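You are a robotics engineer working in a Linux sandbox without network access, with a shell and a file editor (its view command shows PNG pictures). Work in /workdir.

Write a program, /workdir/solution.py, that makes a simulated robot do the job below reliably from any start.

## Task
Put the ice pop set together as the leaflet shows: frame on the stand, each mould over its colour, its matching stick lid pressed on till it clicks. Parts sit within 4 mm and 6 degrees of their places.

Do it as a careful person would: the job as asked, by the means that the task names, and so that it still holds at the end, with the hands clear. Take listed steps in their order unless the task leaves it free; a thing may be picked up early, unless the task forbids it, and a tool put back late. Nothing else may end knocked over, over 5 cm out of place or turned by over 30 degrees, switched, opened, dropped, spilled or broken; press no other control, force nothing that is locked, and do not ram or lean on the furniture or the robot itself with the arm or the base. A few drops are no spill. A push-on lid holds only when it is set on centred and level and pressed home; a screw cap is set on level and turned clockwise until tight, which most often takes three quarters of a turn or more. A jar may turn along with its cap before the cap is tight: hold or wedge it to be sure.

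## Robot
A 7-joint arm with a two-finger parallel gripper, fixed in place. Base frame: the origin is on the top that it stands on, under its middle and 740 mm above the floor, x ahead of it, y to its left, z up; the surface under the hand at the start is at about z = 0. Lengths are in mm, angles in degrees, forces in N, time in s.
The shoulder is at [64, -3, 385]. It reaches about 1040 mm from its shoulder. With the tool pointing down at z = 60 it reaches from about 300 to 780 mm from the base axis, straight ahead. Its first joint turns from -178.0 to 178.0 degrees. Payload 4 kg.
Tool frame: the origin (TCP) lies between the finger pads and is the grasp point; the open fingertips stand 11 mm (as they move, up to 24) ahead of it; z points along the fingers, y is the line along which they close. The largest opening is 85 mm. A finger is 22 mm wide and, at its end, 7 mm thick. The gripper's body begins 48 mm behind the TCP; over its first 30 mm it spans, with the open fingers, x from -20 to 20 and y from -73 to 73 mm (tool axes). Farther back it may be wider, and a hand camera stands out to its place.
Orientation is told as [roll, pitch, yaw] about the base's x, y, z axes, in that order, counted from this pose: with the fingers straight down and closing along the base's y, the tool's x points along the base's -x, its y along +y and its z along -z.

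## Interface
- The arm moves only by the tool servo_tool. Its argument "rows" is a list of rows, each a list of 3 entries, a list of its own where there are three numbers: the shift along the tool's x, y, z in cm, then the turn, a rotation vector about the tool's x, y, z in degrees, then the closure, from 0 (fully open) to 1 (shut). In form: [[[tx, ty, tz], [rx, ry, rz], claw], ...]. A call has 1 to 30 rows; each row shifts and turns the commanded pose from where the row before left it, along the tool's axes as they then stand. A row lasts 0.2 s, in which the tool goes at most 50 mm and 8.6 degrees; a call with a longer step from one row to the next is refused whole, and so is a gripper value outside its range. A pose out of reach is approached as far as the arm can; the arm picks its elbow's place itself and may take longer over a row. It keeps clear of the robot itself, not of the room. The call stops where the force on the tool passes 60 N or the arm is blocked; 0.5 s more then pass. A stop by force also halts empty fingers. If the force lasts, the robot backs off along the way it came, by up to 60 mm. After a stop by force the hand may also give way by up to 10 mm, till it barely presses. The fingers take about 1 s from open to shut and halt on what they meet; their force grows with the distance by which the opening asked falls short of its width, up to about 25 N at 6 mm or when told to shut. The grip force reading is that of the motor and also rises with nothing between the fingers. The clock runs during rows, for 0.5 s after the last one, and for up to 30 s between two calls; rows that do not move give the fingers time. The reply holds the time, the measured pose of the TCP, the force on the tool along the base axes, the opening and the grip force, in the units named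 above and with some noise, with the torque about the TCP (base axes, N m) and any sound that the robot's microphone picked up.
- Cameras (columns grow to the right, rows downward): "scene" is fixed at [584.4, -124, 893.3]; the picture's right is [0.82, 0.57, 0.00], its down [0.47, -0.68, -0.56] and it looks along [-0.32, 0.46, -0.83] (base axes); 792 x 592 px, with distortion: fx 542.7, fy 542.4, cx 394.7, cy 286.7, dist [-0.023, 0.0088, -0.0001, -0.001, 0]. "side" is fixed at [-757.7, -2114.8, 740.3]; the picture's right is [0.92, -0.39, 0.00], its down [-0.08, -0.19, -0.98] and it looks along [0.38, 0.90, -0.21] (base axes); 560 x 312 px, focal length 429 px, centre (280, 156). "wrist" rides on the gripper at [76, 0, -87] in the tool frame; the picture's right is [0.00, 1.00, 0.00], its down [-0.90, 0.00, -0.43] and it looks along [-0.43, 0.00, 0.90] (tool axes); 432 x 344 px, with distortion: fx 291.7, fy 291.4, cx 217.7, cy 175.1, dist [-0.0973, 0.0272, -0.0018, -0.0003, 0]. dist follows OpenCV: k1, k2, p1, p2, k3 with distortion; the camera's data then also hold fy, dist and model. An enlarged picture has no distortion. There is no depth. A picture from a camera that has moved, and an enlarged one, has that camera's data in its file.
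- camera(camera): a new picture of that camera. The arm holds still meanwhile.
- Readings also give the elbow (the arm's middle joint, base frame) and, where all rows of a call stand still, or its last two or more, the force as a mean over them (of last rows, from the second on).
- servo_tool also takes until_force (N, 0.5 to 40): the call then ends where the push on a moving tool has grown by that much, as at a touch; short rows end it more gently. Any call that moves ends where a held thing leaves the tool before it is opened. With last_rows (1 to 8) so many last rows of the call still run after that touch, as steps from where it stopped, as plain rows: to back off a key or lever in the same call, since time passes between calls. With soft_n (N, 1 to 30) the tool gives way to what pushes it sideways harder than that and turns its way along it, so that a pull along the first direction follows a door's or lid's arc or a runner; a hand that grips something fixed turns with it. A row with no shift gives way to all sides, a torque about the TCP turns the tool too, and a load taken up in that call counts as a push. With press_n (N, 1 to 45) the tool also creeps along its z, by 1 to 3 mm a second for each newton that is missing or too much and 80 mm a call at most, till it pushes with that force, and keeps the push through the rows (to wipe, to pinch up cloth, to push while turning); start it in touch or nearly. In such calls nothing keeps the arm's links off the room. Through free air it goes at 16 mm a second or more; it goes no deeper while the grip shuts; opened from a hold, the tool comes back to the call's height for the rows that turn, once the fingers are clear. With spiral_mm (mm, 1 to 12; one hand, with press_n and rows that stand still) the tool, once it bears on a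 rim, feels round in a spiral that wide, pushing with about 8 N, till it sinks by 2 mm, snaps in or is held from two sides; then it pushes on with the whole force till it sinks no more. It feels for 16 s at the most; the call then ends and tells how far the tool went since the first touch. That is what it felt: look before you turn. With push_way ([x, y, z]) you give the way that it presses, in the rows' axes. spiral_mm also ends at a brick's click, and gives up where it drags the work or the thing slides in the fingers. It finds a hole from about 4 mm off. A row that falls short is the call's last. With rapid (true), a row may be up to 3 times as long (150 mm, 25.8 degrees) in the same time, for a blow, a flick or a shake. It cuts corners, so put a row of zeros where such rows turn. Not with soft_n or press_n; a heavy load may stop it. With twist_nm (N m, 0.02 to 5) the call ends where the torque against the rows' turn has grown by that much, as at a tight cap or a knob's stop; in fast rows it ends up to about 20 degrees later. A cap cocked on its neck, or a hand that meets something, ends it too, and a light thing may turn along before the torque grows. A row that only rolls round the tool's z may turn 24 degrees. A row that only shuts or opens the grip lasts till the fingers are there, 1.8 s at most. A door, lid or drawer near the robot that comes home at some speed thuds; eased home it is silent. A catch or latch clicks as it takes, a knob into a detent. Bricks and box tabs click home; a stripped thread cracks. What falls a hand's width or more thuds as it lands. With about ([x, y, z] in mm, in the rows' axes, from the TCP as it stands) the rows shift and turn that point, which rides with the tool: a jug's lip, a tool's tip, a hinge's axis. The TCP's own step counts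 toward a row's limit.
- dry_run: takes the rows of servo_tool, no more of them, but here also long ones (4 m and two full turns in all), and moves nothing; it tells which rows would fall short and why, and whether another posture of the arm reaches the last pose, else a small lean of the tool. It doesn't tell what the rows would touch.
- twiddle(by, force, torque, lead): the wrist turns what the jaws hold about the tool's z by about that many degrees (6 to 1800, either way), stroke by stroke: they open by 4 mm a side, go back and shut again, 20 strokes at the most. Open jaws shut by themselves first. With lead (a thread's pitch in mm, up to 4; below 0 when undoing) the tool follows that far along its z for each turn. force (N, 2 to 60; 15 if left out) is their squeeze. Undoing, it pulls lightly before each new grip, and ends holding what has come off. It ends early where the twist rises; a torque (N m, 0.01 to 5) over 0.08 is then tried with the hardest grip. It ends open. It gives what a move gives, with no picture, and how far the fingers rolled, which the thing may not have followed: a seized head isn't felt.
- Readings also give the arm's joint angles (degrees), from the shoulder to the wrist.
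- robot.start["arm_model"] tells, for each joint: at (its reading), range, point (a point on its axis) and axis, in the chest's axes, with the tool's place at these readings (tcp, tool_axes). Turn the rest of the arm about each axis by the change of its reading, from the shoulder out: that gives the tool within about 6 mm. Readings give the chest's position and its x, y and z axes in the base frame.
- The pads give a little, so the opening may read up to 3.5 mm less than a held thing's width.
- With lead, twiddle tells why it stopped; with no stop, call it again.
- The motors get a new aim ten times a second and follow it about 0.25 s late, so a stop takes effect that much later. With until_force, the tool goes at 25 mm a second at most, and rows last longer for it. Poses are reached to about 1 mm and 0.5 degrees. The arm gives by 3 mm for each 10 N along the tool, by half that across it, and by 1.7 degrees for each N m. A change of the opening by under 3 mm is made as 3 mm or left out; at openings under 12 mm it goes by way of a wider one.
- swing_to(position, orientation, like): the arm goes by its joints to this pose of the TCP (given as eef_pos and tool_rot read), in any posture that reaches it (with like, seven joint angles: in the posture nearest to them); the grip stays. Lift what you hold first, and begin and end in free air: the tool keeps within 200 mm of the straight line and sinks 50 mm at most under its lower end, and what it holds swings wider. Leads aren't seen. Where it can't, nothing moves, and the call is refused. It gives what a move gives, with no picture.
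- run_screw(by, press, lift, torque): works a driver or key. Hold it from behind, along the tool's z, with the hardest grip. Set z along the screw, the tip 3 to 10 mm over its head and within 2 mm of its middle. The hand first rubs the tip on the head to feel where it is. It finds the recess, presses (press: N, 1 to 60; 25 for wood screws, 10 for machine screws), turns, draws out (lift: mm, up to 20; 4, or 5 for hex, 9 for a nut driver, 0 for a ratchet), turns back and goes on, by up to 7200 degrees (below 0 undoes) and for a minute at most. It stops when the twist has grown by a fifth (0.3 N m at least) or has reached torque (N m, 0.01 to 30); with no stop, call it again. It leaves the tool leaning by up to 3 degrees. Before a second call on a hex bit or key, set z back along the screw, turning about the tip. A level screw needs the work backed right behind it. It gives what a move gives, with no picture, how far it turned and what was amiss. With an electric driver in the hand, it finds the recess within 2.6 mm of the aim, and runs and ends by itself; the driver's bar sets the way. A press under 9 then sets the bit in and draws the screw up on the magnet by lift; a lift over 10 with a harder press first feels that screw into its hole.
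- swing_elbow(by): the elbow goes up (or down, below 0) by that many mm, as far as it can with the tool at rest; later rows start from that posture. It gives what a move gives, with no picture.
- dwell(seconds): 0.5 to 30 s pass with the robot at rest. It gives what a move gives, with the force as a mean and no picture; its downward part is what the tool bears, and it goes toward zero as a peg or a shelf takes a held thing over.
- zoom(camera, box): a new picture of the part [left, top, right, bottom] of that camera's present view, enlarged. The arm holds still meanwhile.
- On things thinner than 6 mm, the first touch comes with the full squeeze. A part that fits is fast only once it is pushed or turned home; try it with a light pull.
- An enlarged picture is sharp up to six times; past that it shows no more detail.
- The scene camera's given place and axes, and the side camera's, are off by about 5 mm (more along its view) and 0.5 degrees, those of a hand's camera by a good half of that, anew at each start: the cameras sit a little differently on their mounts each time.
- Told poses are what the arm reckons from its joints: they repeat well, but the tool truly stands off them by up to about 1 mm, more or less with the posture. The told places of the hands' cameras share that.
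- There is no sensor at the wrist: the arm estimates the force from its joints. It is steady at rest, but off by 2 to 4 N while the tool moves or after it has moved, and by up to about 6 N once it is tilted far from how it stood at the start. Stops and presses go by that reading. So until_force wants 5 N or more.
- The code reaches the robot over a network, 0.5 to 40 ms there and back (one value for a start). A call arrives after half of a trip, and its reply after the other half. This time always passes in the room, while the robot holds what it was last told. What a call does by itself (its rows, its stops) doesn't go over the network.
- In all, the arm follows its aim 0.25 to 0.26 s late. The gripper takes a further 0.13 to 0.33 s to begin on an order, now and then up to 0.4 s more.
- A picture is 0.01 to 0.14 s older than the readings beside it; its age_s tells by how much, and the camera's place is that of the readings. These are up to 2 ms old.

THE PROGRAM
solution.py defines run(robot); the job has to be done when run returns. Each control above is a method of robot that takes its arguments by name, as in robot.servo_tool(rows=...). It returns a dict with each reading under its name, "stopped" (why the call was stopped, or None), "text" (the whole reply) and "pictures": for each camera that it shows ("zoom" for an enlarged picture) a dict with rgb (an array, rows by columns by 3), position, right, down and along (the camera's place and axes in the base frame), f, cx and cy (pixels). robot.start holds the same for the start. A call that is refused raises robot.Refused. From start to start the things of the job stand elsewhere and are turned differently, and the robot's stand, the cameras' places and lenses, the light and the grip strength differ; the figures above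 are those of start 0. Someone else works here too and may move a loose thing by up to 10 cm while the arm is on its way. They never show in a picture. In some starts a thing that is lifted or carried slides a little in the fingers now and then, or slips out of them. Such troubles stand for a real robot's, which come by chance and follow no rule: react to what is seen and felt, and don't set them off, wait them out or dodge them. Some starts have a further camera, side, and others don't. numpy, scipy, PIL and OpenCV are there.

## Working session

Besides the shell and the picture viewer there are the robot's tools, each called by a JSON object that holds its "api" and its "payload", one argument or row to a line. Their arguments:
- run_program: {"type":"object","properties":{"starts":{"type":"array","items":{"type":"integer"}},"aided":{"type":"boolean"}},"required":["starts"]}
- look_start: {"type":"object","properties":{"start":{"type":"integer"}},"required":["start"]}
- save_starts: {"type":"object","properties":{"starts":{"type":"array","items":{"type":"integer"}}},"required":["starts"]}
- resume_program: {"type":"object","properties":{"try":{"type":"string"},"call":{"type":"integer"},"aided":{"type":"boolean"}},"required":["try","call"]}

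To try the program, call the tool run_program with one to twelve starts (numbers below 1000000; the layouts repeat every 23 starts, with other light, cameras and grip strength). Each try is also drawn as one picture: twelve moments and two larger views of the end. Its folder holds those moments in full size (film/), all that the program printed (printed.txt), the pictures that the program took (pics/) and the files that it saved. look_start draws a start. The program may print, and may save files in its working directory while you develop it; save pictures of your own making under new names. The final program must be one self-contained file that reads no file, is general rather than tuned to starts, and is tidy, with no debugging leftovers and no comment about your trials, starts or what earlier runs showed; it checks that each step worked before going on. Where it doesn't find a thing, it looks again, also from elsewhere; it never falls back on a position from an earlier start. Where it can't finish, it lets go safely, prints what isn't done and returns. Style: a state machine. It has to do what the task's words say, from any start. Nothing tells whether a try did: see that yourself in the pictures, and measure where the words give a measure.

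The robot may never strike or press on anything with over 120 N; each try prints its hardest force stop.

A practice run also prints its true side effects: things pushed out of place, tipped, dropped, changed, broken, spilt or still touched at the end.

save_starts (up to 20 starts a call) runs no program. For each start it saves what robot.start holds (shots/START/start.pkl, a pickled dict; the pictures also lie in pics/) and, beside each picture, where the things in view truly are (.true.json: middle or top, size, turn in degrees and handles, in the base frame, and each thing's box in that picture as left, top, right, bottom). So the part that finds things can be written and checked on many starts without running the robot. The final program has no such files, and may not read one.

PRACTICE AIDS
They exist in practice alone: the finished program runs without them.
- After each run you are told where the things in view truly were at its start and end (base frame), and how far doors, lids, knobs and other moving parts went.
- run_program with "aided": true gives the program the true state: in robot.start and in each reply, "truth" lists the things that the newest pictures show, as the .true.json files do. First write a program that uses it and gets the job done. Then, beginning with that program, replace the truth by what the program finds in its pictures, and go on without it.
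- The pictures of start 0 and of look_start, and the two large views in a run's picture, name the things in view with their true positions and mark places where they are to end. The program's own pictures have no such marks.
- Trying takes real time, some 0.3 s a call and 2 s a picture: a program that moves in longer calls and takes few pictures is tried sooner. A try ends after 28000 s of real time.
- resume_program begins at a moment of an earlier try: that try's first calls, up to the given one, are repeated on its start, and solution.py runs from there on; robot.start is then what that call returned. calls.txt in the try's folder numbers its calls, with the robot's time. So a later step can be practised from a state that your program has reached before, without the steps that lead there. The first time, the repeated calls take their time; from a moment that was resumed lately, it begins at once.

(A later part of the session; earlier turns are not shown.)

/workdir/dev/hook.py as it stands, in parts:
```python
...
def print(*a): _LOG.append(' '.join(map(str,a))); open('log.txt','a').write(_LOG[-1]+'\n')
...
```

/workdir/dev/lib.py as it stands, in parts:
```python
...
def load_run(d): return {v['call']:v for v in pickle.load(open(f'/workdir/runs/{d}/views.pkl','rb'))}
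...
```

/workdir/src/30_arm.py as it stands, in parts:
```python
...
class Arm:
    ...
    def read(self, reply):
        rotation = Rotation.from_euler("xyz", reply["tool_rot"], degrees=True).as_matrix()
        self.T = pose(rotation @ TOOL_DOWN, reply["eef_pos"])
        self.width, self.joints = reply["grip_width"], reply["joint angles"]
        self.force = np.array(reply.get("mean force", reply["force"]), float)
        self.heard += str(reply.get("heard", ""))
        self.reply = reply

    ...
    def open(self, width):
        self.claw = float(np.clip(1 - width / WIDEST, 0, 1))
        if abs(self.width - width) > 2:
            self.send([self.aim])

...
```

```bash
cd /workdir && cat dev/odd.py && python dev/odd.py 011 | cut -c1-260
```

```text
import sys,glob,re,os
for d in sorted(sum((glob.glob(f'/workdir/runs/{a}*') for a in sys.argv[1:]),[])):
    f=d+'/log.txt' if os.path.exists(d+'/log.txt') else d+'/printed.txt'
    L=open(f).read().split('\n'); print('==',os.path.basename(d))
    sv=False
    for l in L:
        l=re.sub(r' +',' ',l).replace('[ ','[')
        if ' inspect ' in l: sv=True
        if sv and l.startswith(' ') and '#' not in l and 'lost' not in l: continue
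        m=re.search(r'ERR \[([^\]]*)\] (\S+)',l); bad=False
        if m: bad=max(abs(float(x)) for x in m.group(1).split())>2.5 or abs(float(m.group(2)))>3
        m=re.search(r'slid \[([^\]]*)\]',l)
        if m: bad|=max(abs(float(x)) for x in m.group(1).split())>1.5
        m=re.search(r'(approach|check|take) .* (\d\.\d\d)/\d\.\d\d$',l)
        if m: bad|=float(m.group(2))<0.68
        routine=re.match(r'#\d+ \d+s cpu\d+ (approach|check|take|carry|lower|press|survey|inspect|calibrate)',l) or (' plan ' in l and 'final True' in l) or (l.startswith(' ') and 'lost' not in l and '!' not in l and 'gone' not in l) or "'snap'" in l or not l
        if 'leaflet None' in l: bad=True
        if bad or not routine: print(l[:190])
== 011_start101
#41 64s cpu3 plan yellow mould w44 lean120 open66 c98 final False [388. 462. 24.]
#49 79s cpu0 take w44.0 bias [-0. -0. 0. 0. 0. 0.] 0.66/0.62
#57 89s cpu1 plan yellow mould w44 lean50 open66 c81 final False [425. 440. 14.]
#139 192s cpu2 plan blue mould w44 lean135 open66 c104 final False [388. 462. 24.]
#155 220s cpu1 plan blue mould w44 lean50 open66 c81 final False [425. 440. 14.]
The ice pop set is put together.
== 011_start13
 #110 ! {'the tool went since the first touch': [1.5, -3.2, -0.5]} [240.5, 250.8, 106.2] [1.2, 0.8, 9.1] 23.2
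#213 299s cpu0 carry slid [0. 0. 4.2 0.1 0.3 -0. ] [240. 251.7 161.8] y90.5 t0.3 ERR [0. 0.7 -0.2] 0.5 tilt 0 0.88/0.36 0.96/0.27
The ice pop set is put together.
== 011_start14
 #73 ! {'the tool went since the first touch': [0.5, -3.4, 0.2]} [312.6, 317.7, 108.0] [0.4, 3.4, 11.9] 23.5
The ice pop set is put together.
== 011_start15
 #254 ! stopped in row 2: it sank and bears again, or is held from two sides; the commanded pose is now the measured one {'the tool went since the first touch': [1.8, 1.1, -5.1]} [240.6, 437
The ice pop set is put together.
== 011_start16
 #88 ! {'the tool went since the first touch': [1.0, 0.2, -0.6]} [311.9, 384.0, 106.4] [-2.4, -0.4, 11.1] 23.5
 #127 gone {'green mould'}
#136 206s cpu1 choose green mould [501.3 710. 56.5] y133.4 t0.0 ERR [-0.7 -1. -0.5] 0.4 tilt 0 0.93/1.00 0.63/1.00 0.91/1.00
 #139 gone {'green mould'}
#148 226s cpu1 choose green mould [501.2 710. 56.4] y133.5 t0.0 ERR [-0.8 -1. -0.6] 0.5 tilt 0 0.95/1.00 0.74/1.00 0.94/1.00
 #151 gone {'green mould'}
#160 247s cpu1 choose green mould [501.3 709.9 56.5] y133.6 t0.0 ERR [-0.7 -1.1 -0.5] 0.6 tilt 0 0.96/1.00 0.75/1.00 0.95/1.00
 #163 gone {'green mould'}
#172 266s cpu1 choose green mould [501.2 709.9 56.6] y133.4 t0.0 ERR [-0.8 -1.1 -0.4] 0.4 tilt 0 0.94/1.00 0.67/1.00 0.92/1.00
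 #175 gone {'green mould'}
#184 288s cpu1 choose green mould [501.3 710.1 56.4] y133.7 t0.0 ERR [-0.7 -0.9 -0.6] 0.7 tilt 0 0.95/1.00 0.66/1.00 0.95/1.00
 #187 gone {'green mould'}
#196 307s cpu1 choose green mould [501.2 710.1 56.5] y133.5 t0.0 ERR [-0.8 -0.9 -0.5] 0.5 tilt 0 0.96/1.00 0.61/1.00 0.95/1.00
 #199 gone {'green mould'}
#208 329s cpu1 choose green mould [501.3 710.2 56.4] y133.5 t0.0 ERR [-0.7 -0.8 -0.6] 0.5 tilt 0 0.93/1.00 0.70/1.00 0.92/1.00
 #211 gone {'green mould'}
#220 349s cpu1 choose green mould [501.4 710.2 56.3] y133.6 t0.0 ERR [-0.6 -0.8 -0.7] 0.6 tilt 0 0.96/1.00 0.62/1.00 0.94/1.00
 #223 gone {'green mould'}
#232 368s cpu1 choose green mould [501.3 710.1 56.5] y133.6 t0.0 ERR [-0.7 -0.9 -0.5] 0.6 tilt 0 0.97/1.00 0.78/1.00 0.95/1.00
 #235 gone {'green mould'}
#244 388s cpu1 choose green mould [501.3 710.2 56.4] y133.4 t0.0 ERR [-0.7 -0.8 -0.6] 0.4 tilt 0 0.95/1.00 0.75/1.00 0.95/1.00
 #247 gone {'green mould'}
#256 407s cpu1 choose green mould [501.2 710.2 56.5] y133.6 t0.0 ERR [-0.8 -0.8 -0.5] 0.6 tilt 0 0.95/1.00 0.62/1.00 0.94/1.00
 #272 gone {'green mould'}
check: the green mould is not as it was set down
#281 440s cpu1 choose green mould [240.2 387.4 64.6] y90.1 t0.0 ERR [-0.8 -1.6 -0.4] 0.1 tilt 0 0.80/1.00 0.84/1.00 0.79/1.00
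The ice pop set is put together.
== 011_start17
#54 88s cpu0 carry slid [-1. 0.1 2.9 0. 0.9 0.1] [309.8 152.1 117.7] y89.6 t0.8 ERR [-2.2 0.1 -0.3] -0.4 tilt 2 0.96/0.79 0.95/0.38
 #56 ! stopped in row 2: it sank and bears again, or is held from two sides; the commanded pose is now the measured one {'the tool went since the first touch': [-2.1, 0.4, -43.4]} [307.3, 15
#235 324s cpu0 carry slid [1.3 0.1 5. -0. -0.4 0. ] [238.8 220.7 161.6] y89.7 t0.5 ERR [1.8 -0.3 1.6] -0.3 tilt 1 0.83/0.60 0.95/0.28
The ice pop set is put together.
== 011_start20
 #44 ! move off [0.9 1.7 3.9] 0.4 joints [76.1, 70.5, 39.4, 50.5, -39.9, 37.2, 0.4] F [-0.2 1. 2.6]
approach: the arm did not get to its pose
#53 83s cpu1 choose yellow mould [487.9 714.8 56.3] y45.9 t0.0 ERR [-0.1 0.8 -0.7] -0.1 tilt 0 0.78/1.00 0.61/1.00 0.77/1.00
#164 226s cpu0 carry slid [-0.8 -0. 0.2 0.1 2.2 0. ] [311.6 252.3 164.2] y90.0 t2.0 ERR [0.6 2.3 -0.8] -0.0 tilt 0 0.89/0.32 0.99/0.20
The ice pop set is put together.
== 011_start202
 yellow mould [395.3 505.7 56.3] y93.7 t0.1 ERR [0.3 0.7 -0.7] 3.7 tilt 0
 yellow lid [323.2 36.5 65.5] y91.6 t4.3 ERR [3.2 1.5 -0.5] 1.6 tilt 0
 red lid [247.8 -50.6 66. ] y89.9 t0.0 ERR [2.8 -0.6 -0. ] -0.1 tilt 0
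 blue lid [248.2 35.7 66. ] y90.0 t0.0 ERR [3.2 0.7 0. ] 0.0 tilt 0
 #88 ! stopped in row 2: it sank and bears again, or is held from two sides; the commanded pose is now the measured one {'the tool went since the first touch': [-0.5, -2.3, -43.9]} [260.9, 3
 #105 ! {'the tool went since the first touch': [4.4, -2.9, 0.3]} [191.8, 200.8, 107.4] [-8.0, 6.7, 5.8] 23.6
#141 196s cpu3 plan green mould w42 lean105 open64 c112 final False [338. 412. 24.]
#153 214s cpu1 carry slid [-0.8 -0.2 1.8 0. 1.8 -0.2] [375.5 390.8 79.7] y60.0 t87.2 ERR [1.5 -0.2 -1.3] 0.0 tilt 89 0.93/0.83 0.00/1.00
#157 219s cpu1 plan green mould w44 lean50 open66 c80 final False [375. 390. 14.]
#203 277s cpu0 carry slid [1.1 0.2 -0.9 0.1 -1.9 0. ] [261.1 201.3 165. ] y89.8 t1.8 ERR [0.1 1.3 -0. ] -0.2 tilt 4 0.77/0.41 0.98/0.29
#282 376s cpu0 carry slid [5.4 0.2 -0.4 0.1 -2.9 -0. ] [192.9 269.4 163.7] y90.4 t3.0 ERR [4.9 0.4 -1.3] 0.4 tilt 0 0.77/0.63 0.96/0.30
 #284 ! {'the tool went since the first touch': [0.1, 0.1, -0.2]} [188.4, 269.5, 145.0] [-1.7, -0.3, 4.8] 25.9
lower: the blue lid did not go down to its place
#291 402s cpu0 carry slid [-3.5 0.1 -0.5 -0. -0.5 0. ] [185.5 269.8 165. ] y90.5 t0.5 ERR [1.5 -0.2 -0. ] -0.5 tilt 3 0.91/0.65 0.96/0.24
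 #293 ! stopped in row 2: it sank and bears again, or is held from two sides; the commanded pose is now the measured one {'the tool went since the first touch': [4.0, 2.1, -5.5]} [195.5, 272
The ice pop set is put together.
== 011_start22
 #51 ! stopped in row 9: the held thing left the tool; the commanded pose is now the measured one {} [343.0, 333.0, 179.0] [1.3, 0.6, 0.2] 0.0
 #51 ! move off [31.6 34.2 0.4] 5.1 joints [51.1, 30.6, 12.4, 119.3, -42.9, 25.7, 82.2] F [1.3 0.6 0.2]
carry: stopped in row 9: the held thing left the tool
#60 86s cpu2 choose yellow mould [369.2 318.6 28.8] y13.0 t87.6 ERR [0.2 -0.4 -0.2] 0.0 tilt 89 0.91/1.00 0.74/1.00 0.61/1.00
#60 86s cpu1 plan yellow mould w44 lean60 open53 c104 final False [485. 250. 14.]
#71 104s cpu1 carry slid [-1.3 0.2 -0.7 0.2 -4.2 -0.2] [486.6 247.3 115.2] y30.1 t4.6 ERR [0.6 -0.7 0.2] 0.1 tilt 2 0.94/0.81 0.68/0.80
 #161 gone {'green mould'}
#170 224s cpu1 choose green mould [421. 767.9 56.3] y89.8 t0.0 ERR [0. -0.1 -0.7] -0.2 tilt 0 0.96/1.00 0.78/1.00 0.96/1.00
The ice pop set is put together.
== 011_start3
 purple lid [367. -99.2 65.6] y89.4 t7.4 ERR [-3. 0.8 -0.4] -0.6 tilt 0
 #72 ! stopped in row 2: it sank and bears again, or is held from two sides; the commanded pose is now the measured one {'the tool went since the first touch': [-1.9, -1.7, -43.5]} [308.9, 2
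#78 122s cpu0 approach [367.2 458. 57.2] y90.0 t5.3 ERR [-2.8 3. 0.2] 0.0 tilt 0 0.81/1.00
#87 131s cpu0 carry slid [0.7 -0.2 -1.3 -0.1 -2.2 -0. ] [309.7 287.1 121.8] y90.5 t2.1 ERR [-0.3 2.1 1.8] 0.5 tilt 4 0.90/0.61 0.97/0.40
 #89 ! stopped in row 2: it sank and bears again, or is held from two sides; the commanded pose is now the measured one {'the tool went since the first touch': [-1.1, 0.7, -42.6]} [309.6, 28
The ice pop set is put together.
== 011_start303
 #138 ! {'the tool went since the first touch': [2.7, -4.2, -0.1]} [241.5, 379.9, 106.0] [-8.7, 8.2, 8.3] 23.6
 #142 gone {'green mould'}
check: the green mould is not as it was set down
 #151 gone {'red mould'}
#151 222s cpu2 choose green mould [240.2 386.9 64.6] y90.3 t0.1 ERR [0.2 -0.1 -0.4] 0.3 tilt 0 0.80/1.00 0.59/1.00 0.81/1.00
#159 232s cpu2 choose red mould [310.8 388.1 64.6] y90.1 t0.0 ERR [-0.2 0.1 -0.4] 0.1 tilt 0 0.90/1.00 0.74/1.00 0.90/1.00
The ice pop set is put together.
== 011_start6
#106 150s cpu2 plan blue mould w44 lean40 open80 c114 final False [713. 182. 24.]
#110 159s cpu0 approach [965.7 187.5 11.2] y-121.1 t89.2 ERR [1.7 -1.5 0.2] 0.9 tilt 89 0.52/1.00
#114 164s cpu0 take w43.9 bias [0. 0. 0. 0. 0. 0.] 0.18/0.88
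#118 170s cpu1 carry slid [0. 0. 0. 0. 0. 0.] [683.2 152. 80.6] y-45.1 t89.2 ERR [-1.8 4. -0.4] 7.9 tilt 89 0.21/0.88 0.33/0.93
#122 175s cpu0 check [687.2 149.7 25.4] y-50.7 t89.0 ERR [2.2 0.7 0.4] 2.3 tilt 89 0.63/1.00
#122 175s cpu1 plan blue mould w44 lean32 open66 c76 final False [683. 152. 14.]
#126 180s cpu0 approach [687.8 149.6 25.5] y-54.5 t89.1 ERR [2.8 0.6 0.5] -1.5 tilt 89 0.59/1.00
#134 191s cpu1 carry slid [1.9 -0.4 3.9 -0.2 -1.1 0.1] [682.9 150.2 108. ] y15.0 t0.8 ERR [0.9 -0.8 -6. ] 0.0 tilt 177 0.52/0.81 0.51/0.81
check: the blue mould is not as it was set down
#147 205s cpu1 choose blue mould [682.5 152.9 56.2] y13.8 t180.0 ERR [0.5 -0.1 -0.8] -0.2 tilt 180 0.94/1.00 0.30/1.00 0.86/1.00
#147 205s cpu2 plan blue mould w22 lean135 open44 c96 final False [672. 111. 34.]
#159 223s cpu1 carry slid [-0.1 -0. -0. -0. 0.2 -0. ] [683.9 151.6 91.6] y79.3 t89.2 ERR [-0.1 -0.4 -0.4] -20.7 tilt 89 0.84/0.70 0.72/0.69
#163 228s cpu1 plan blue mould w24 lean75 open46 c71 final False [683. 152. 14.]
#192 271s cpu0 carry slid [-0. -0. -6.2 -0. -0.8 -0. ] [466.7 198.1 125.6] y45.0 t0.8 ERR [-0.3 -0.9 -0.4] 0.0 tilt 0 0.90/0.61 0.95/0.29
#247 332s cpu0 carry slid [0.4 -0. 5.5 -0. -0.3 -0. ] [519.3 149.5 160.5] y44.8 t0.3 ERR [0.3 0.5 1.5] -0.2 tilt 0 0.92/0.46 0.97/0.18
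#268 356s cpu0 carry slid [1.5 -0.1 4. -0. -0.5 -0. ] [565.9 194.4 160.8] y45.3 t0.6 ERR [-0.1 -0.6 0.8] 0.3 tilt 1 0.77/0.29 0.95/0.23
The ice pop set is put together.
```

View /workdir/runs/011_start16/film.png

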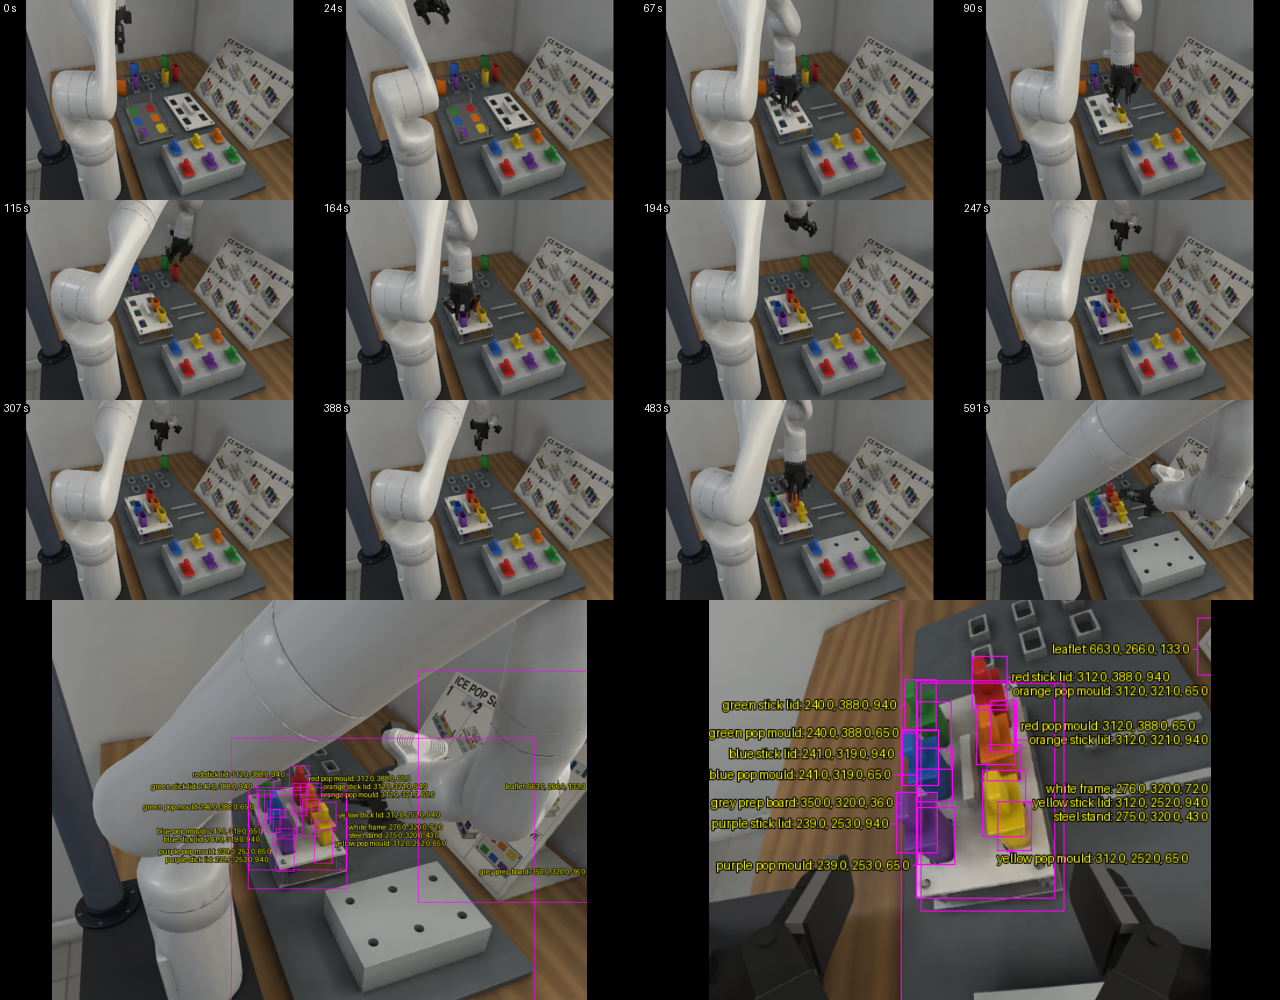

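```bash
cd /workdir && cat dev/see.py dev/lib.py dev/ed.py && python dev/see.py 011_start16 127:green_mould 139:green_mould 272:green_mould 263:green_mould; grep -n "green" runs/011_start16/log.txt | tail -12 | cut -c1-200
```

```text
exec(open('/workdir/dev/lib.py').read())
R=load_run(sys.argv[1]); ims=[]
for a in sys.argv[2:]:
    c,_,n=a.partition(':'); r=R[max(k for k in R if k<=int(c))]; v=revive(r); w,P=world_of(r); p=P[n.replace('_',' ') or r['part']]
    T=p.T if p.T is not None else p.last
    f=w.fit(p,T,[v],IN_JAWS,6,r['tool'][:3,:3]) if r['held'] is not None and not n else w.fit(p,T,[v],EXACT)
    print(a,r['call'],p.name,show(f.T),round(f.support,2))
    im=draw_fit(w,p,f.T,v).copy(); cv2.putText(im,a,(3,18),0,.7,(255,255,255),2); ims.append(im)
tile(ims,min(5,len(ims)),'/workdir/dev/g.png')
import glob,pickle,json,sys,time
for f in sorted(glob.glob('/workdir/src/*.py')): exec(compile(open(f).read(),f,'exec'))
def load_start(i): return pickle.load(open(f'/workdir/shots/{i}/start.pkl','rb'))
def truth_of(i):
    T={}
    for c in('scene','wrist','side'):
        for t in json.load(open(f'/workdir/shots/{i}/pics/000_{c}.true.json'))['things']: T[t['name']]=t
    f=T['white frame']; a=math.radians(f['yaw']+90)
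    T.setdefault('steel stand',dict(centre=[f['centre'][0]-180*math.cos(a),f['centre'][1]-180*math.sin(a),43],yaw=f['yaw']))
    return T
def overlay(view,items,sc=3,pad=25,size=None):
    im=cv2.resize(np.clip(view.rgb[...,::-1],0,255).astype(np.uint8),None,fx=sc,fy=sc,interpolation=cv2.INTER_CUBIC); allp=[]
    for shape,T in items:
        for P,_,_,tint in shape.outlines(apply(inverse(T),view.eye),1.5,'x'):
            if not len(P): continue
            u=(view.project(apply(T,P))+.5)*sc-.5; allp.append(u)
            for q in u: cv2.circle(im,(int(round(q[0]*8)),int(round(q[1]*8))),6,(255,255,0) if tint else (255,0,255),-1,cv2.LINE_AA,3)
    if pad is not None and allp:
        u=np.vstack(allp); lo=np.maximum(u.min(0)-pad,0).astype(int); hi=(u.max(0)+pad).astype(int); im=im[lo[1]:hi[1],lo[0]:hi[0]]
    return im
def tile(ims,cols,fn,cell=None):
    ims=[i for i in ims if i.size]
    if cell: ims=[cv2.resize(i,None,fx=min(cell/i.shape[0],cell/i.shape[1]),fy=min(cell/i.shape[0],cell/i.shape[1]),interpolation=cv2.INTER_AREA) for i in ims]
    h=max(i.shape[0] for i in ims); w=max(i.shape[1] for i in ims); t=[]
    for i in ims:
        c=np.zeros((h,w,3),np.uint8); c[:i.shape[0],:i.shape[1]]=i; t.append(c)
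    while len(t)%cols: t.append(np.zeros_like(t[0]))
    cv2.imwrite(fn,np.vstack([np.hstack(t[k:k+cols]) for k in range(0,len(t),cols)]))
def show(T): return f'{np.round(T[:3,3],1)} yaw {heading(T[:3,0]):.1f} axis {np.round(T[:3,2],3)}'
def load_run(d): return {v['call']:v for v in pickle.load(open(f'/workdir/runs/{d}/views.pkl','rb'))}
def revive(r):
    cam=Camera(); cam.mount=r['mount']; v=View.__new__(View); v.camera=cam
    v.screens=[b.moved(r['tool']) for b in finger_boxes(r['width'])]; v.rgb=r['rgb'].astype(np.float32); v.size=np.array(v.rgb.shape[1::-1])
    v.told,v.focal,v.middle,v.dist=r['told'],r['focal'],r['middle'],r['dist']; v.masks=v.colour_masks(); return v
def world_of(r):
    w=World(); w.stand=Stand(r['slots']); w.stand_pose=r['stand']; w.lay_out(); w.leaflet=r['leaflet']
    for p in w.parts: p.T,p.last=r['parts'][p.name]
    return w,{p.name:p for p in w.parts}
def draw_fit(w,p,T,v,sc=4,pad=40,reach=1.5):
    im=cv2.resize(np.clip(v.rgb[...,::-1],0,255).astype(np.uint8),None,fx=sc,fy=sc,interpolation=cv2.INTER_CUBIC); allp=[]
    screens=w.obstacles(p)
    def dot(q,c,r=10): cv2.circle(im,(int(round(((q[0]+.5)*sc-.5)*8)),int(round(((q[1]+.5)*sc-.5)*8))),r,c,-1,cv2.LINE_AA,3)
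    for P,_,_,tint in p.shape.outlines(apply(inverse(T),v.eye),2,'x'):
        if not len(P): continue
        W=apply(T,P); u=v.project(W); sh=v.shows(W,screens); allp.append(u*sc)
        for q,s in zip(u,sh): dot(q,(255,255,0) if s else (0,0,0),8)
    m=Match(v,p.shape,T,p.colour,reach,screens,w.kin(p))
    for q in m.edges: dot(q,(255,0,255),12)
    u=np.vstack(allp); lo=np.maximum(u.min(0)-pad,0).astype(int); hi=(u.max(0)+pad).astype(int)
    return im[lo[1]:hi[1],lo[0]:hi[0]]
def sub(f,a,b,n=1):
    import glob
    f=glob.glob(f'/workdir/src/{f}*')[0] if f[0].isdigit() else f
    s=open(f).read(); assert s.count(a)>=1,(f,a); open(f,'w').write(s.replace(a,b) if n==0 else s.replace(a,b,n))
def between(f,a,b,new):
    import glob
    f=glob.glob(f'/workdir/src/{f}*')[0] if f[0].isdigit() else f
    s=open(f).read(); i=s.index(a); j=s.index(b,i) if b else len(s); open(f,'w').write(s[:i]+new+s[j:])
127:green_mould 127 green mould [501.2 709.9  14.1] yaw 133.3 axis [-0.  0.  1.] 0.93
139:green_mould 139 green mould [501.2 709.9  14.1] yaw 133.4 axis [-0.  0.  1.] 0.91
272:green_mould 272 green mould [240.4 387.8  23. ] yaw 90.0 axis [0. 0. 1.] 0.92
263:green_mould 263 green mould [500.8 710.8  13.7] yaw 133.6 axis [0. 0. 1.] 0.87
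90:      #235 gone {'green mould'}
92:#244 388s cpu1 choose green mould [501.3 710.2  56.4] y133.4 t0.0 ERR [-0.7 -0.8 -0.6] 0.4 tilt 0 0.95/1.00 0.75/1.00 0.95/1.00
93:#244 388s cpu0 plan green mould w44 lean32 open66 c49 final True [239. 387.  23.]
94:      #247 gone {'green mould'}
96:#256 407s cpu1 choose green mould [501.2 710.2  56.5] y133.6 t0.0 ERR [-0.8 -0.8 -0.5] 0.6 tilt 0 0.95/1.00 0.62/1.00 0.94/1.00
97:#256 407s cpu0 plan green mould w44 lean32 open66 c49 final True [239. 387.  23.]
102:      #272 gone {'green mould'}
103:check: the green mould is not as it was set down
104:#281 440s cpu1 choose green mould [240.2 387.4  64.6] y90.1 t0.0 ERR [-0.8 -1.6 -0.4] 0.1 tilt 0 0.80/1.00 0.84/1.00 0.79/1.00
145:#380 556s cpu0 plan green lid w12 lean0 open34 c15 final True [240. 387. 107.]
159:      green mould [240.2 387.4  64.6] y90.1 t0.0 ERR [ 0.2 -0.6 -0.4] 0.1 tilt 0
165:      green lid [239.8 386.9  93.9] y-90.2 t1.4 ERR [-0.2 -1.1 -0.1] -0.2 tilt 0 0.87 0.74 0.76 0.71 0.76 0.81 0.73
```

View /workdir/dev/g.png

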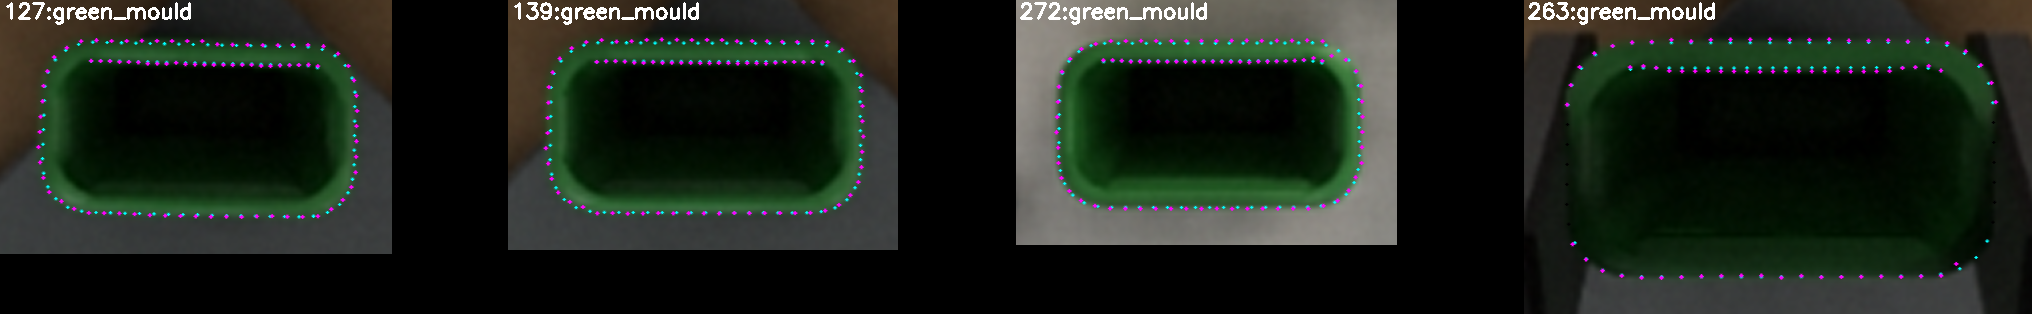

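```bash
cd /workdir && grep -l "left the tool" runs/*/log.txt runs/*/printed.txt 2>/dev/null; for f in $(grep -l "left the tool" runs/*/log.txt); do echo == $f; grep -B5 -A8 "! stopped in row.*left the tool" $f | cut -c1-220; done; echo; grep -B2 -A2 "since the first touch" runs/011_start{13,14,16,202,303}/log.txt | cut -c1-230
```

```text
runs/010_start10/log.txt
runs/011_start22/log.txt
runs/009_start6/printed.txt
runs/009_start8/printed.txt
== runs/010_start10/log.txt
#154 221s cpu0 lower left [0.7 0.5 0.2] F [-0.4  0.7  1.4]
#157 223s cpu0 check [239.6 320.   63.9] y90.6 t0.1 ERR [ 0.6  0.  -1.1] 0.6 tilt 0 0.88/1.00
#157 223s cpu3 plan green mould w44 lean145 open66 c117 final False [425. 398.  25.]
#160 231s cpu0 approach [427.2 788.6  11.1] y-169.5 t89.1 ERR [ 0.2 -1.4  0.1] -0.5 tilt 89 0.93/0.60
#164 236s cpu0 take w43.6 bias [0. 0. 0. 0. 0. 0.] 0.87/0.33
      #165 ! stopped in row 2: the held thing left the tool; the commanded pose is now the measured one {} [425.2, 801.5, 87.4] [0.2, -1.2, -0.3] 32.8
carry: stopped in row 2: the held thing left the tool
#175 248s cpu1 choose green mould [430.3 812.8  11. ] y-156.6 t89.0 ERR [ 0.3 -0.2 -0. ] 0.4 tilt 89 0.91/1.00 0.80/1.00 0.88/1.00
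#175 248s cpu3 plan green mould w44 lean145 open80 c134 final False [425. 398.  25.]
#178 255s cpu0 approach [430.3 812.2  10.9] y-156.6 t89.0 ERR [ 0.3 -0.8 -0.1] 0.4 tilt 89 0.95/0.62
#182 260s cpu0 take w43.6 bias [-0.  0. -0.  0.  0.  0.] 0.74/0.40
#186 266s cpu1 carry slid [ 1.1  0.3  5.6  0.4  0.4 -0.3] [426.  445.   79.8] y-179.4 t88.5 ERR [-0.   1.  -3.2] -0.4 tilt 89 0.84/0.41 0.24/0.55
#187 269s cpu0 lower left [ 0.9  0.8 -3.1] F [ 0.8 -1.6  0.5]
#190 271s cpu0 check [425.5 439.   25.1] y-179.1 t89.0 ERR [0.5 0.  0.1] -0.1 tilt 89 0.95/0.64
== runs/011_start22/log.txt
#38 61s cpu0 lower left [ 0.6  0.9 -0.4] F [ 1.1 -0.2  1.4]
#41 64s cpu0 check [275.4 369.8  71.8] y90.0 t0.1 ERR [ 0.4 -0.2 -0.2] 0.0 tilt 0 0.96/0.50
#41 64s cpu1 plan yellow mould w24 lean16 open46 c13 final True [311. 302.  22.]
#45 68s cpu0 approach [497.3 601.4  56.4] y51.6 t0.0 ERR [ 0.3  0.4 -0.6] 0.6 tilt 0 0.96/1.00
#49 73s cpu0 take w23.5 bias [0.  0.1 0.2 0.  0.5 0. ] 0.98/0.61
      #51 ! stopped in row 9: the held thing left the tool; the commanded pose is now the measured one {} [343.0, 333.0, 179.0] [1.3, 0.6, 0.2] 0.0
      #51 ! move off [31.6 34.2  0.4] 5.1 joints [51.1, 30.6, 12.4, 119.3, -42.9, 25.7, 82.2] F [1.3 0.6 0.2]
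carry: stopped in row 9: the held thing left the tool
#60 86s cpu2 choose yellow mould [369.2 318.6  28.8] y13.0 t87.6 ERR [ 0.2 -0.4 -0.2] 0.0 tilt 89 0.91/1.00 0.74/1.00 0.61/1.00
#60 86s cpu1 plan yellow mould w44 lean60 open53 c104 final False [485. 250.  14.]
#63 93s cpu0 approach [368.9 318.3  28.8] y13.0 t87.5 ERR [-0.1 -0.7 -0.2] -0.0 tilt 89 0.90/1.00
#67 97s cpu0 take w44.1 bias [0. 0. 0. 0. 0. 0.] 0.90/0.88
#71 104s cpu1 carry slid [-1.3  0.2 -0.7  0.2 -4.2 -0.2] [486.6 247.3 115.2] y30.1 t4.6 ERR [ 0.6 -0.7  0.2] 0.1 tilt 2 0.94/0.81 0.68/0.80
#72 107s cpu0 lower left [ 0.4  0.5 -0.3] F [1.1 0.3 0. ]

runs/011_start13/log.txt-#103 156s cpu0 take w23.6 bias [ 0.8 -0.  -0.1 -0.   1.2 -0. ] 0.83/0.62
runs/011_start13/log.txt-#108 162s cpu0 carry slid [-0.3 -0.   0.  -0.  -0.9  0. ] [238.  252.5 120.3] y-89.9 t1.0 ERR [-0.   0.5  0.3] 0.1 tilt 0 0.89/0.60 0.96/0.30
runs/011_start13/log.txt:      #110 !  {'the tool went since the first touch': [1.5, -3.2, -0.5]} [240.5, 250.8, 106.2] [1.2, 0.8, 9.1] 23.2
runs/011_start13/log.txt-#110 183s cpu0 lower left [ 1.4 -2.8 -0.6] F [ 0.56 -0.85  7.87]
runs/011_start13/log.txt-#113 186s cpu0 check [240.2 251.4  64.6] y-89.6 t0.0 ERR [ 0.2  1.4 -0.4] -0.6 tilt 0 0.94/1.00
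--
runs/011_start14/log.txt-#66 106s cpu0 take w23.5 bias [0.6 0.4 1.6 0.1 0.3 0. ] 0.83/0.59
runs/011_start14/log.txt-#71 113s cpu0 carry slid [ 0.2 -0.1 -0.5 -0.  -0.7 -0. ] [311.8 320.4 120.6] y-90.0 t0.7 ERR [ 0.8 -0.6  0.6] 0.0 tilt 0 0.92/0.57 0.98/0.48
runs/011_start14/log.txt:      #73 !  {'the tool went since the first touch': [0.5, -3.4, 0.2]} [312.6, 317.7, 108.0] [0.4, 3.4, 11.9] 23.5
runs/011_start14/log.txt-#74 134s cpu0 lower left [ 0.7 -2.2  1.4] F [-0.8  0.7  2.7]
runs/011_start14/log.txt-#77 137s cpu0 check [313.  319.5  63.7] y-90.9 t0.0 ERR [ 1.   0.5 -1.3] 0.1 tilt 0 0.95/1.00
--
runs/011_start16/log.txt-#81 118s cpu0 take w23.5 bias [-0.2 -0.2  0.7 -0.1  0.9 -0. ] 0.86/0.63
runs/011_start16/log.txt-#86 123s cpu0 carry slid [ 0.3  0.  -0.5  0.  -0.5  0. ] [310.8 387.  121.5] y90.0 t0.4 ERR [-0.2 -1.   1.5] 0.0 tilt 0 0.86/0.63 0.95/0.31
runs/011_start16/log.txt:      #88 !  {'the tool went since the first touch': [1.0, 0.2, -0.6]} [311.9, 384.0, 106.4] [-2.4, -0.4, 11.1] 23.5
runs/011_start16/log.txt-#88 144s cpu0 lower left [1.2 1.1 0.2] F [ 0.2  -1.99  9.03]
runs/011_start16/log.txt-#91 147s cpu0 check [311.5 387.4  65.4] y91.8 t0.0 ERR [-0.5 -1.6  0.4] 0.8 tilt 0 0.96/1.00
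--
runs/011_start202/log.txt-#81 111s cpu0 take w23.6 bias [ 0.8 -0.3  0.2 -0.1  0.9 -0. ] 0.89/0.61
runs/011_start202/log.txt-#86 115s cpu0 carry slid [-0.1 -0.   0.2 -0.  -0.3 -0. ] [259.9 338.3 118. ] y90.0 t0.4 ERR [-0.1  0.3 -1. ] 0.0 tilt 0 0.90/0.61 0.97/0.40
runs/011_start202/log.txt:      #88 ! stopped in row 2: it sank and bears again, or is held from two sides; the commanded pose is now the measured one {'the tool went since the first touch': [-0.5, -2.3, -43.9]} [260.9, 337.2, 106
runs/011_start202/log.txt-#88 122s cpu0 lower left [-0.2 -1.7  0.4] F [-1.95 -0.3   3.2 ]
runs/011_start202/log.txt-#91 124s cpu0 check [260.9 336.6  63.1] y89.8 t0.0 ERR [-0.1  0.6 -1.9] -0.2 tilt 0 0.96/1.00
--
runs/011_start202/log.txt-#98 132s cpu0 take w23.6 bias [ 0.1 -0.4  1.3 -0.2  1.8 -0.1] 0.86/0.72
runs/011_start202/log.txt-#103 138s cpu0 carry slid [ 0.1  0.  -0.5  0.1 -1.3  0. ] [188.2 201.6 119.7] y90.0 t1.6 ERR [-0.8 -0.4 -0.3] -0.0 tilt 0 0.85/0.71 0.95/0.31
runs/011_start202/log.txt:      #105 !  {'the tool went since the first touch': [4.4, -2.9, 0.3]} [191.8, 200.8, 107.4] [-8.0, 6.7, 5.8] 23.6
runs/011_start202/log.txt-#106 160s cpu0 lower left [ 3.8 -2.8  2. ] F [-2.3  0.8 -0.7]
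runs/011_start202/log.txt-#109 162s cpu0 check [191.2 202.1  63.1] y90.0 t0.0 ERR [-0.8  0.1 -1.9] -0.0 tilt 0 0.96/1.00
--
runs/011_start202/log.txt-#277 372s cpu0 take w25.9 bias [-0.9 -0.2  1.7  0.  -0.2 -0. ] 0.91/0.29
runs/011_start202/log.txt-#282 376s cpu0 carry slid [ 5.4  0.2 -0.4  0.1 -2.9 -0. ] [192.9 269.4 163.7] y90.4 t3.0 ERR [ 4.9  0.4 -1.3] 0.4 tilt 0 0.77/0.63 0.96/0.30
runs/011_start202/log.txt:      #284 !  {'the tool went since the first touch': [0.1, 0.1, -0.2]} [188.4, 269.5, 145.0] [-1.7, -0.3, 4.8] 25.9
runs/011_start202/log.txt-lower: the blue lid did not go down to its place
runs/011_start202/log.txt-#291 402s cpu0 carry slid [-3.5  0.1 -0.5 -0.  -0.5  0. ] [185.5 269.8 165. ] y90.5 t0.5 ERR [ 1.5 -0.2 -0. ] -0.5 tilt 3 0.91/0.65 0.96/0.24
runs/011_start202/log.txt:      #293 ! stopped in row 2: it sank and bears again, or is held from two sides; the commanded pose is now the measured one {'the tool went since the first touch': [4.0, 2.1, -5.5]} [195.5, 272.5, 140.0
runs/011_start202/log.txt-#294 412s cpu0 lower left [3.6 2.5 4.8] F [-3.7 -0.7  3.6]
runs/011_start202/log.txt-      #297 !  {'heard': 'snap'} [194.7, 272.0, 137.9] [-3.0, -2.0, 19.1] 25.9
--
runs/011_start303/log.txt-#131 180s cpu0 take w23.6 bias [0.1 0.  0.2 0.  0.8 0. ] 0.95/0.65
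runs/011_start303/log.txt-#136 186s cpu0 carry slid [ 0.1 -0.  -0.5 -0.  -0.8 -0. ] [238.7 388.2 120.5] y90.4 t0.7 ERR [-0.3 -0.8  0.5] 0.4 tilt 0 0.91/0.65 0.97/0.22
runs/011_start303/log.txt:      #138 !  {'the tool went since the first touch': [2.7, -4.2, -0.1]} [241.5, 379.9, 106.0] [-8.7, 8.2, 8.3] 23.6
runs/011_start303/log.txt-#139 208s cpu0 lower left [ 3.4 -3.6  1. ] F [0.  1.6 0.5]
runs/011_start303/log.txt-      #142 gone {'green mould'}
```

```bash
cd /workdir && cat dev/t4.py; sed -n 105,113p runs/011_start13/calls.txt | cut -c1-400; ls runs/011_start13 runs/011_start13/film; grep -c . runs/011_start13/calls.txt
```

```text
src=open('/workdir/dev/t2.py').read().split("if __name__")[0]; exec(src)
kind,seed,N=sys.argv[1],int(sys.argv[2]),int(sys.argv[3]); rng=np.random.default_rng(seed); bad=0
for n in range(N):
    i=int(rng.integers(23)); w=true_world(i); k=int(rng.integers(6))+(1 if kind=='m' else 7)
    for p in w.parts[:k]: p.T=w.goal(p)
    p=w.parts[k]; a,b=p.T[:3,3].copy(),w.goal(p)[:3,3]
    while True:
        xy=a+(b-a)*rng.random()+rng.normal(0,45,3)
        rest=p.shape.rests[1 if kind=='l' else rng.choice([1,1,1,2,0])]
        T=shift(*xy[:2])@turn(z=rng.random()*360)@rest@shift(*-p.shape.centre)
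        obs=w.obstacles(p); ok=False
        for z in (0,14,66,72):
            U=lifted(T,z-apply(T,np.vstack(p.shape.pieces))[:,2].min())
            if clearance(apply(lifted(U,1.5),p.shape.skin),obs,2)>0 and clearance(apply(U,p.shape.centre)[None]*(1,1,0)+(0,0,z),obs,2)<.5: ok=True;break
        if ok: break
    p.T=U; out=f"{i} {p.name} at {np.round(apply(inverse(w.board),p.middle()))} axis {heading((inverse(w.board)@U)[:3,2]):.0f}/{angle_between(U[:3,2],UP):.0f}:"
    for s in range(4):
        t=time.time(); m=Planner(w,p).next_move()
        if m is None: out+=f' NONE {time.time()-t:.0f}s'; bad+=1; break
        g=m.grip; out+=f" w{g.width} h{g.T[2,3]:.0f} lean{angle_between(g.T[:3,2],-UP):.0f} tilt{angle_between(m.pick[:3,2],-UP):.0f} o{m.opening} c{m.cost:.0f} {time.time()-t:.0f}s |"
        p.T=m.target
        if m.final or (kind=='l' and m.target[2,2]>.9): break
    print(out,flush=True)
print('bad',bad,'of',N)
105 160.0 s servo_tool
106 160.9 s servo_tool
107 160.9 s camera
108 161.7 s servo_tool
109 163.0 s servo_tool
110 183.1 s servo_tool
111 184.6 s servo_tool
112 185.6 s servo_tool
113 185.6 s camera
runs/011_start13:
calls.txt
film
film.png
log.txt
pics
printed.txt
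solution.py
views.pkl

runs/011_start13/film:
00_0s.png
01_13s.png
02_37s.png
03_73s.png
04_94s.png
05_112s.png
06_145s.png
07_183s.png
08_215s.png
09_253s.png
10_315s.png
11_370s.png
268
```

```bash
cd /workdir && for f in runs/009_start6/printed.txt runs/009_start8/printed.txt; do echo == $f; grep -m1 -B3 -A5 "left the tool" $f | cut -c1-220; done; python dev/see.py 011_start202 277 280 282 289 291; cp dev/g.png dev/g2.png;  python dev/see.py 011_start6 24:blue_mould 30:blue_mould 110:blue_mould 114 118; grep -n "blue mould" runs/011_start6/log.txt | head -5 | cut -c1-200; python - <<'E'
exec(open('/workdir/dev/lib.py').read())
print(sorted(load_run('011_start6'))[:20])
E
```

```text
== runs/009_start6/printed.txt
#205 272s cpu0 plan orange lid w12 lean0 open34 c14 final True [518. 147. 107.]
#208 275s cpu0 approach [ 445.9 -113.9   65.8] y45.0 t0.0 ERR [ 0.9 -0.9 -0.2] -0.0 tilt 0 0.93/1.00
#212 280s cpu0 take w11.9 bias [-0.8  0.1  1.9 -0.  -0.2  0. ] 0.94/0.38
      #214 ! stopped in row 8: the held thing left the tool; the commanded pose is now the measured one {'heard': 'thud'} [518.4, 125.3, 224.4] [-1.9, 0.0, -0.1] 0.0
carry: the arm did not get to its pose
#223 294s cpu1 choose orange lid [505.4  47.6  29.2] y-139.3 t92.9 ERR [ 0.4 -0.4 -0.8] -0.3 tilt 92 0.18/1.00 0.16/0.94 0.00/0.00
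#223 294s cpu4 plan orange lid w50 lean105 open72 c113 final False [559. -47.  29.]
#226 301s cpu0 approach [504.8  48.3  29.2] y-139.1 t92.9 ERR [-0.2  0.3 -0.8] -0.1 tilt 92 0.93/1.00
#230 306s cpu0 take w50.2 bias [ 0.  -0.  -0.   0.1 -0.9  0.1] 0.90/0.74
== runs/009_start8/printed.txt
#215 282s cpu0 plan blue mould w24 lean0 open46 c3 final True [239. 221.  22.]
#219 287s cpu0 approach [423.2 339.8  56.2] y-0.4 t0.0 ERR [ 0.2 -0.2 -0.8] -0.4 tilt 0 0.90/1.00
#223 291s cpu0 take w23.5 bias [-0.5 -0.1  1.1 -0.  -0.3 -0. ] 0.92/0.57
      #225 ! stopped in row 4: the held thing left the tool; the commanded pose is now the measured one {'heard': 'thud'} [368.4, 310.5, 211.2] [0.9, 1.4, 0.7] 0.0
carry: the arm did not get to its pose
#234 305s cpu1 choose blue mould [394.3 324.8  56.3] y11.1 t0.0 ERR [ 0.3 -1.2 -0.7] 0.1 tilt 0 0.83/1.00 0.45/1.00 0.45/1.00
#234 305s cpu0 plan blue mould w24 lean0 open46 c3 final True [239. 221.  22.]
#236 309s cpu0 approach [394.1 325.1  56.2] y11.3 t0.0 ERR [ 0.1 -0.9 -0.8] 0.3 tilt 0 0.91/1.00
#240 313s cpu0 take w23.5 bias [-0.7 -0.2  1.6 -0.1  0.5 -0. ] 0.95/0.57
277 277 blue lid [245.2  36.2  78.6] yaw 90.1 axis [0.005 0.003 1.   ] 0.91
280 277 blue lid [245.2  36.2  78.6] yaw 90.1 axis [0.005 0.003 1.   ] 0.91
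282 281 blue lid [192.2 269.6 176.4] yaw 90.4 axis [ 0.058 -0.002  0.998] 0.78
289 281 blue lid [192.2 269.6 176.4] yaw 90.4 axis [ 0.058 -0.002  0.998] 0.78
291 290 blue lid [184.1 270.1 177.6] yaw 90.5 axis [0.006 0.005 1.   ] 0.91
8:      blue mould [964.4 188.6  11. ] y-122.6 t89.1 ERR [ 0.4 -0.4  0. ] -0.6 tilt 89
46:#106 150s cpu2 plan blue mould w44 lean40 open80 c114 final False [713. 182.  24.]
52:#122 175s cpu1 plan blue mould w44 lean32 open66 c76 final False [683. 152.  14.]
57:check: the blue mould is not as it was set down
58:#147 205s cpu1 choose blue mould [682.5 152.9  56.2] y13.8 t180.0 ERR [ 0.5 -0.1 -0.8] -0.2 tilt 180 0.94/1.00 0.30/1.00 0.86/1.00
[3, 5, 7, 9, 11, 13, 15, 17, 19, 21, 23, 25, 28, 32, 36, 41, 45, 49, 53, 58]Traceback (most recent call last):
  File "/workdir/dev/see.py", line 6, in <module>
    f=w.fit(p,T,[v],IN_JAWS,6,r['tool'][:3,:3]) if r['held'] is not None and not n else w.fit(p,T,[v],EXACT)
                                                                                        ~~~~~^^^^^^^^^^^^^^^
  File "/workdir/src/40_world.py", line 104, in fit
    centre = apply(guess, part.shape.centre)
  File "/workdir/src/00_head.py", line 57, in apply
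    return np.asarray(points, float) @ T[:3, :3].T + T[:3, 3]
                                       ~^^^^^^^^
TypeError: 'NoneType' object is not subscriptable
```

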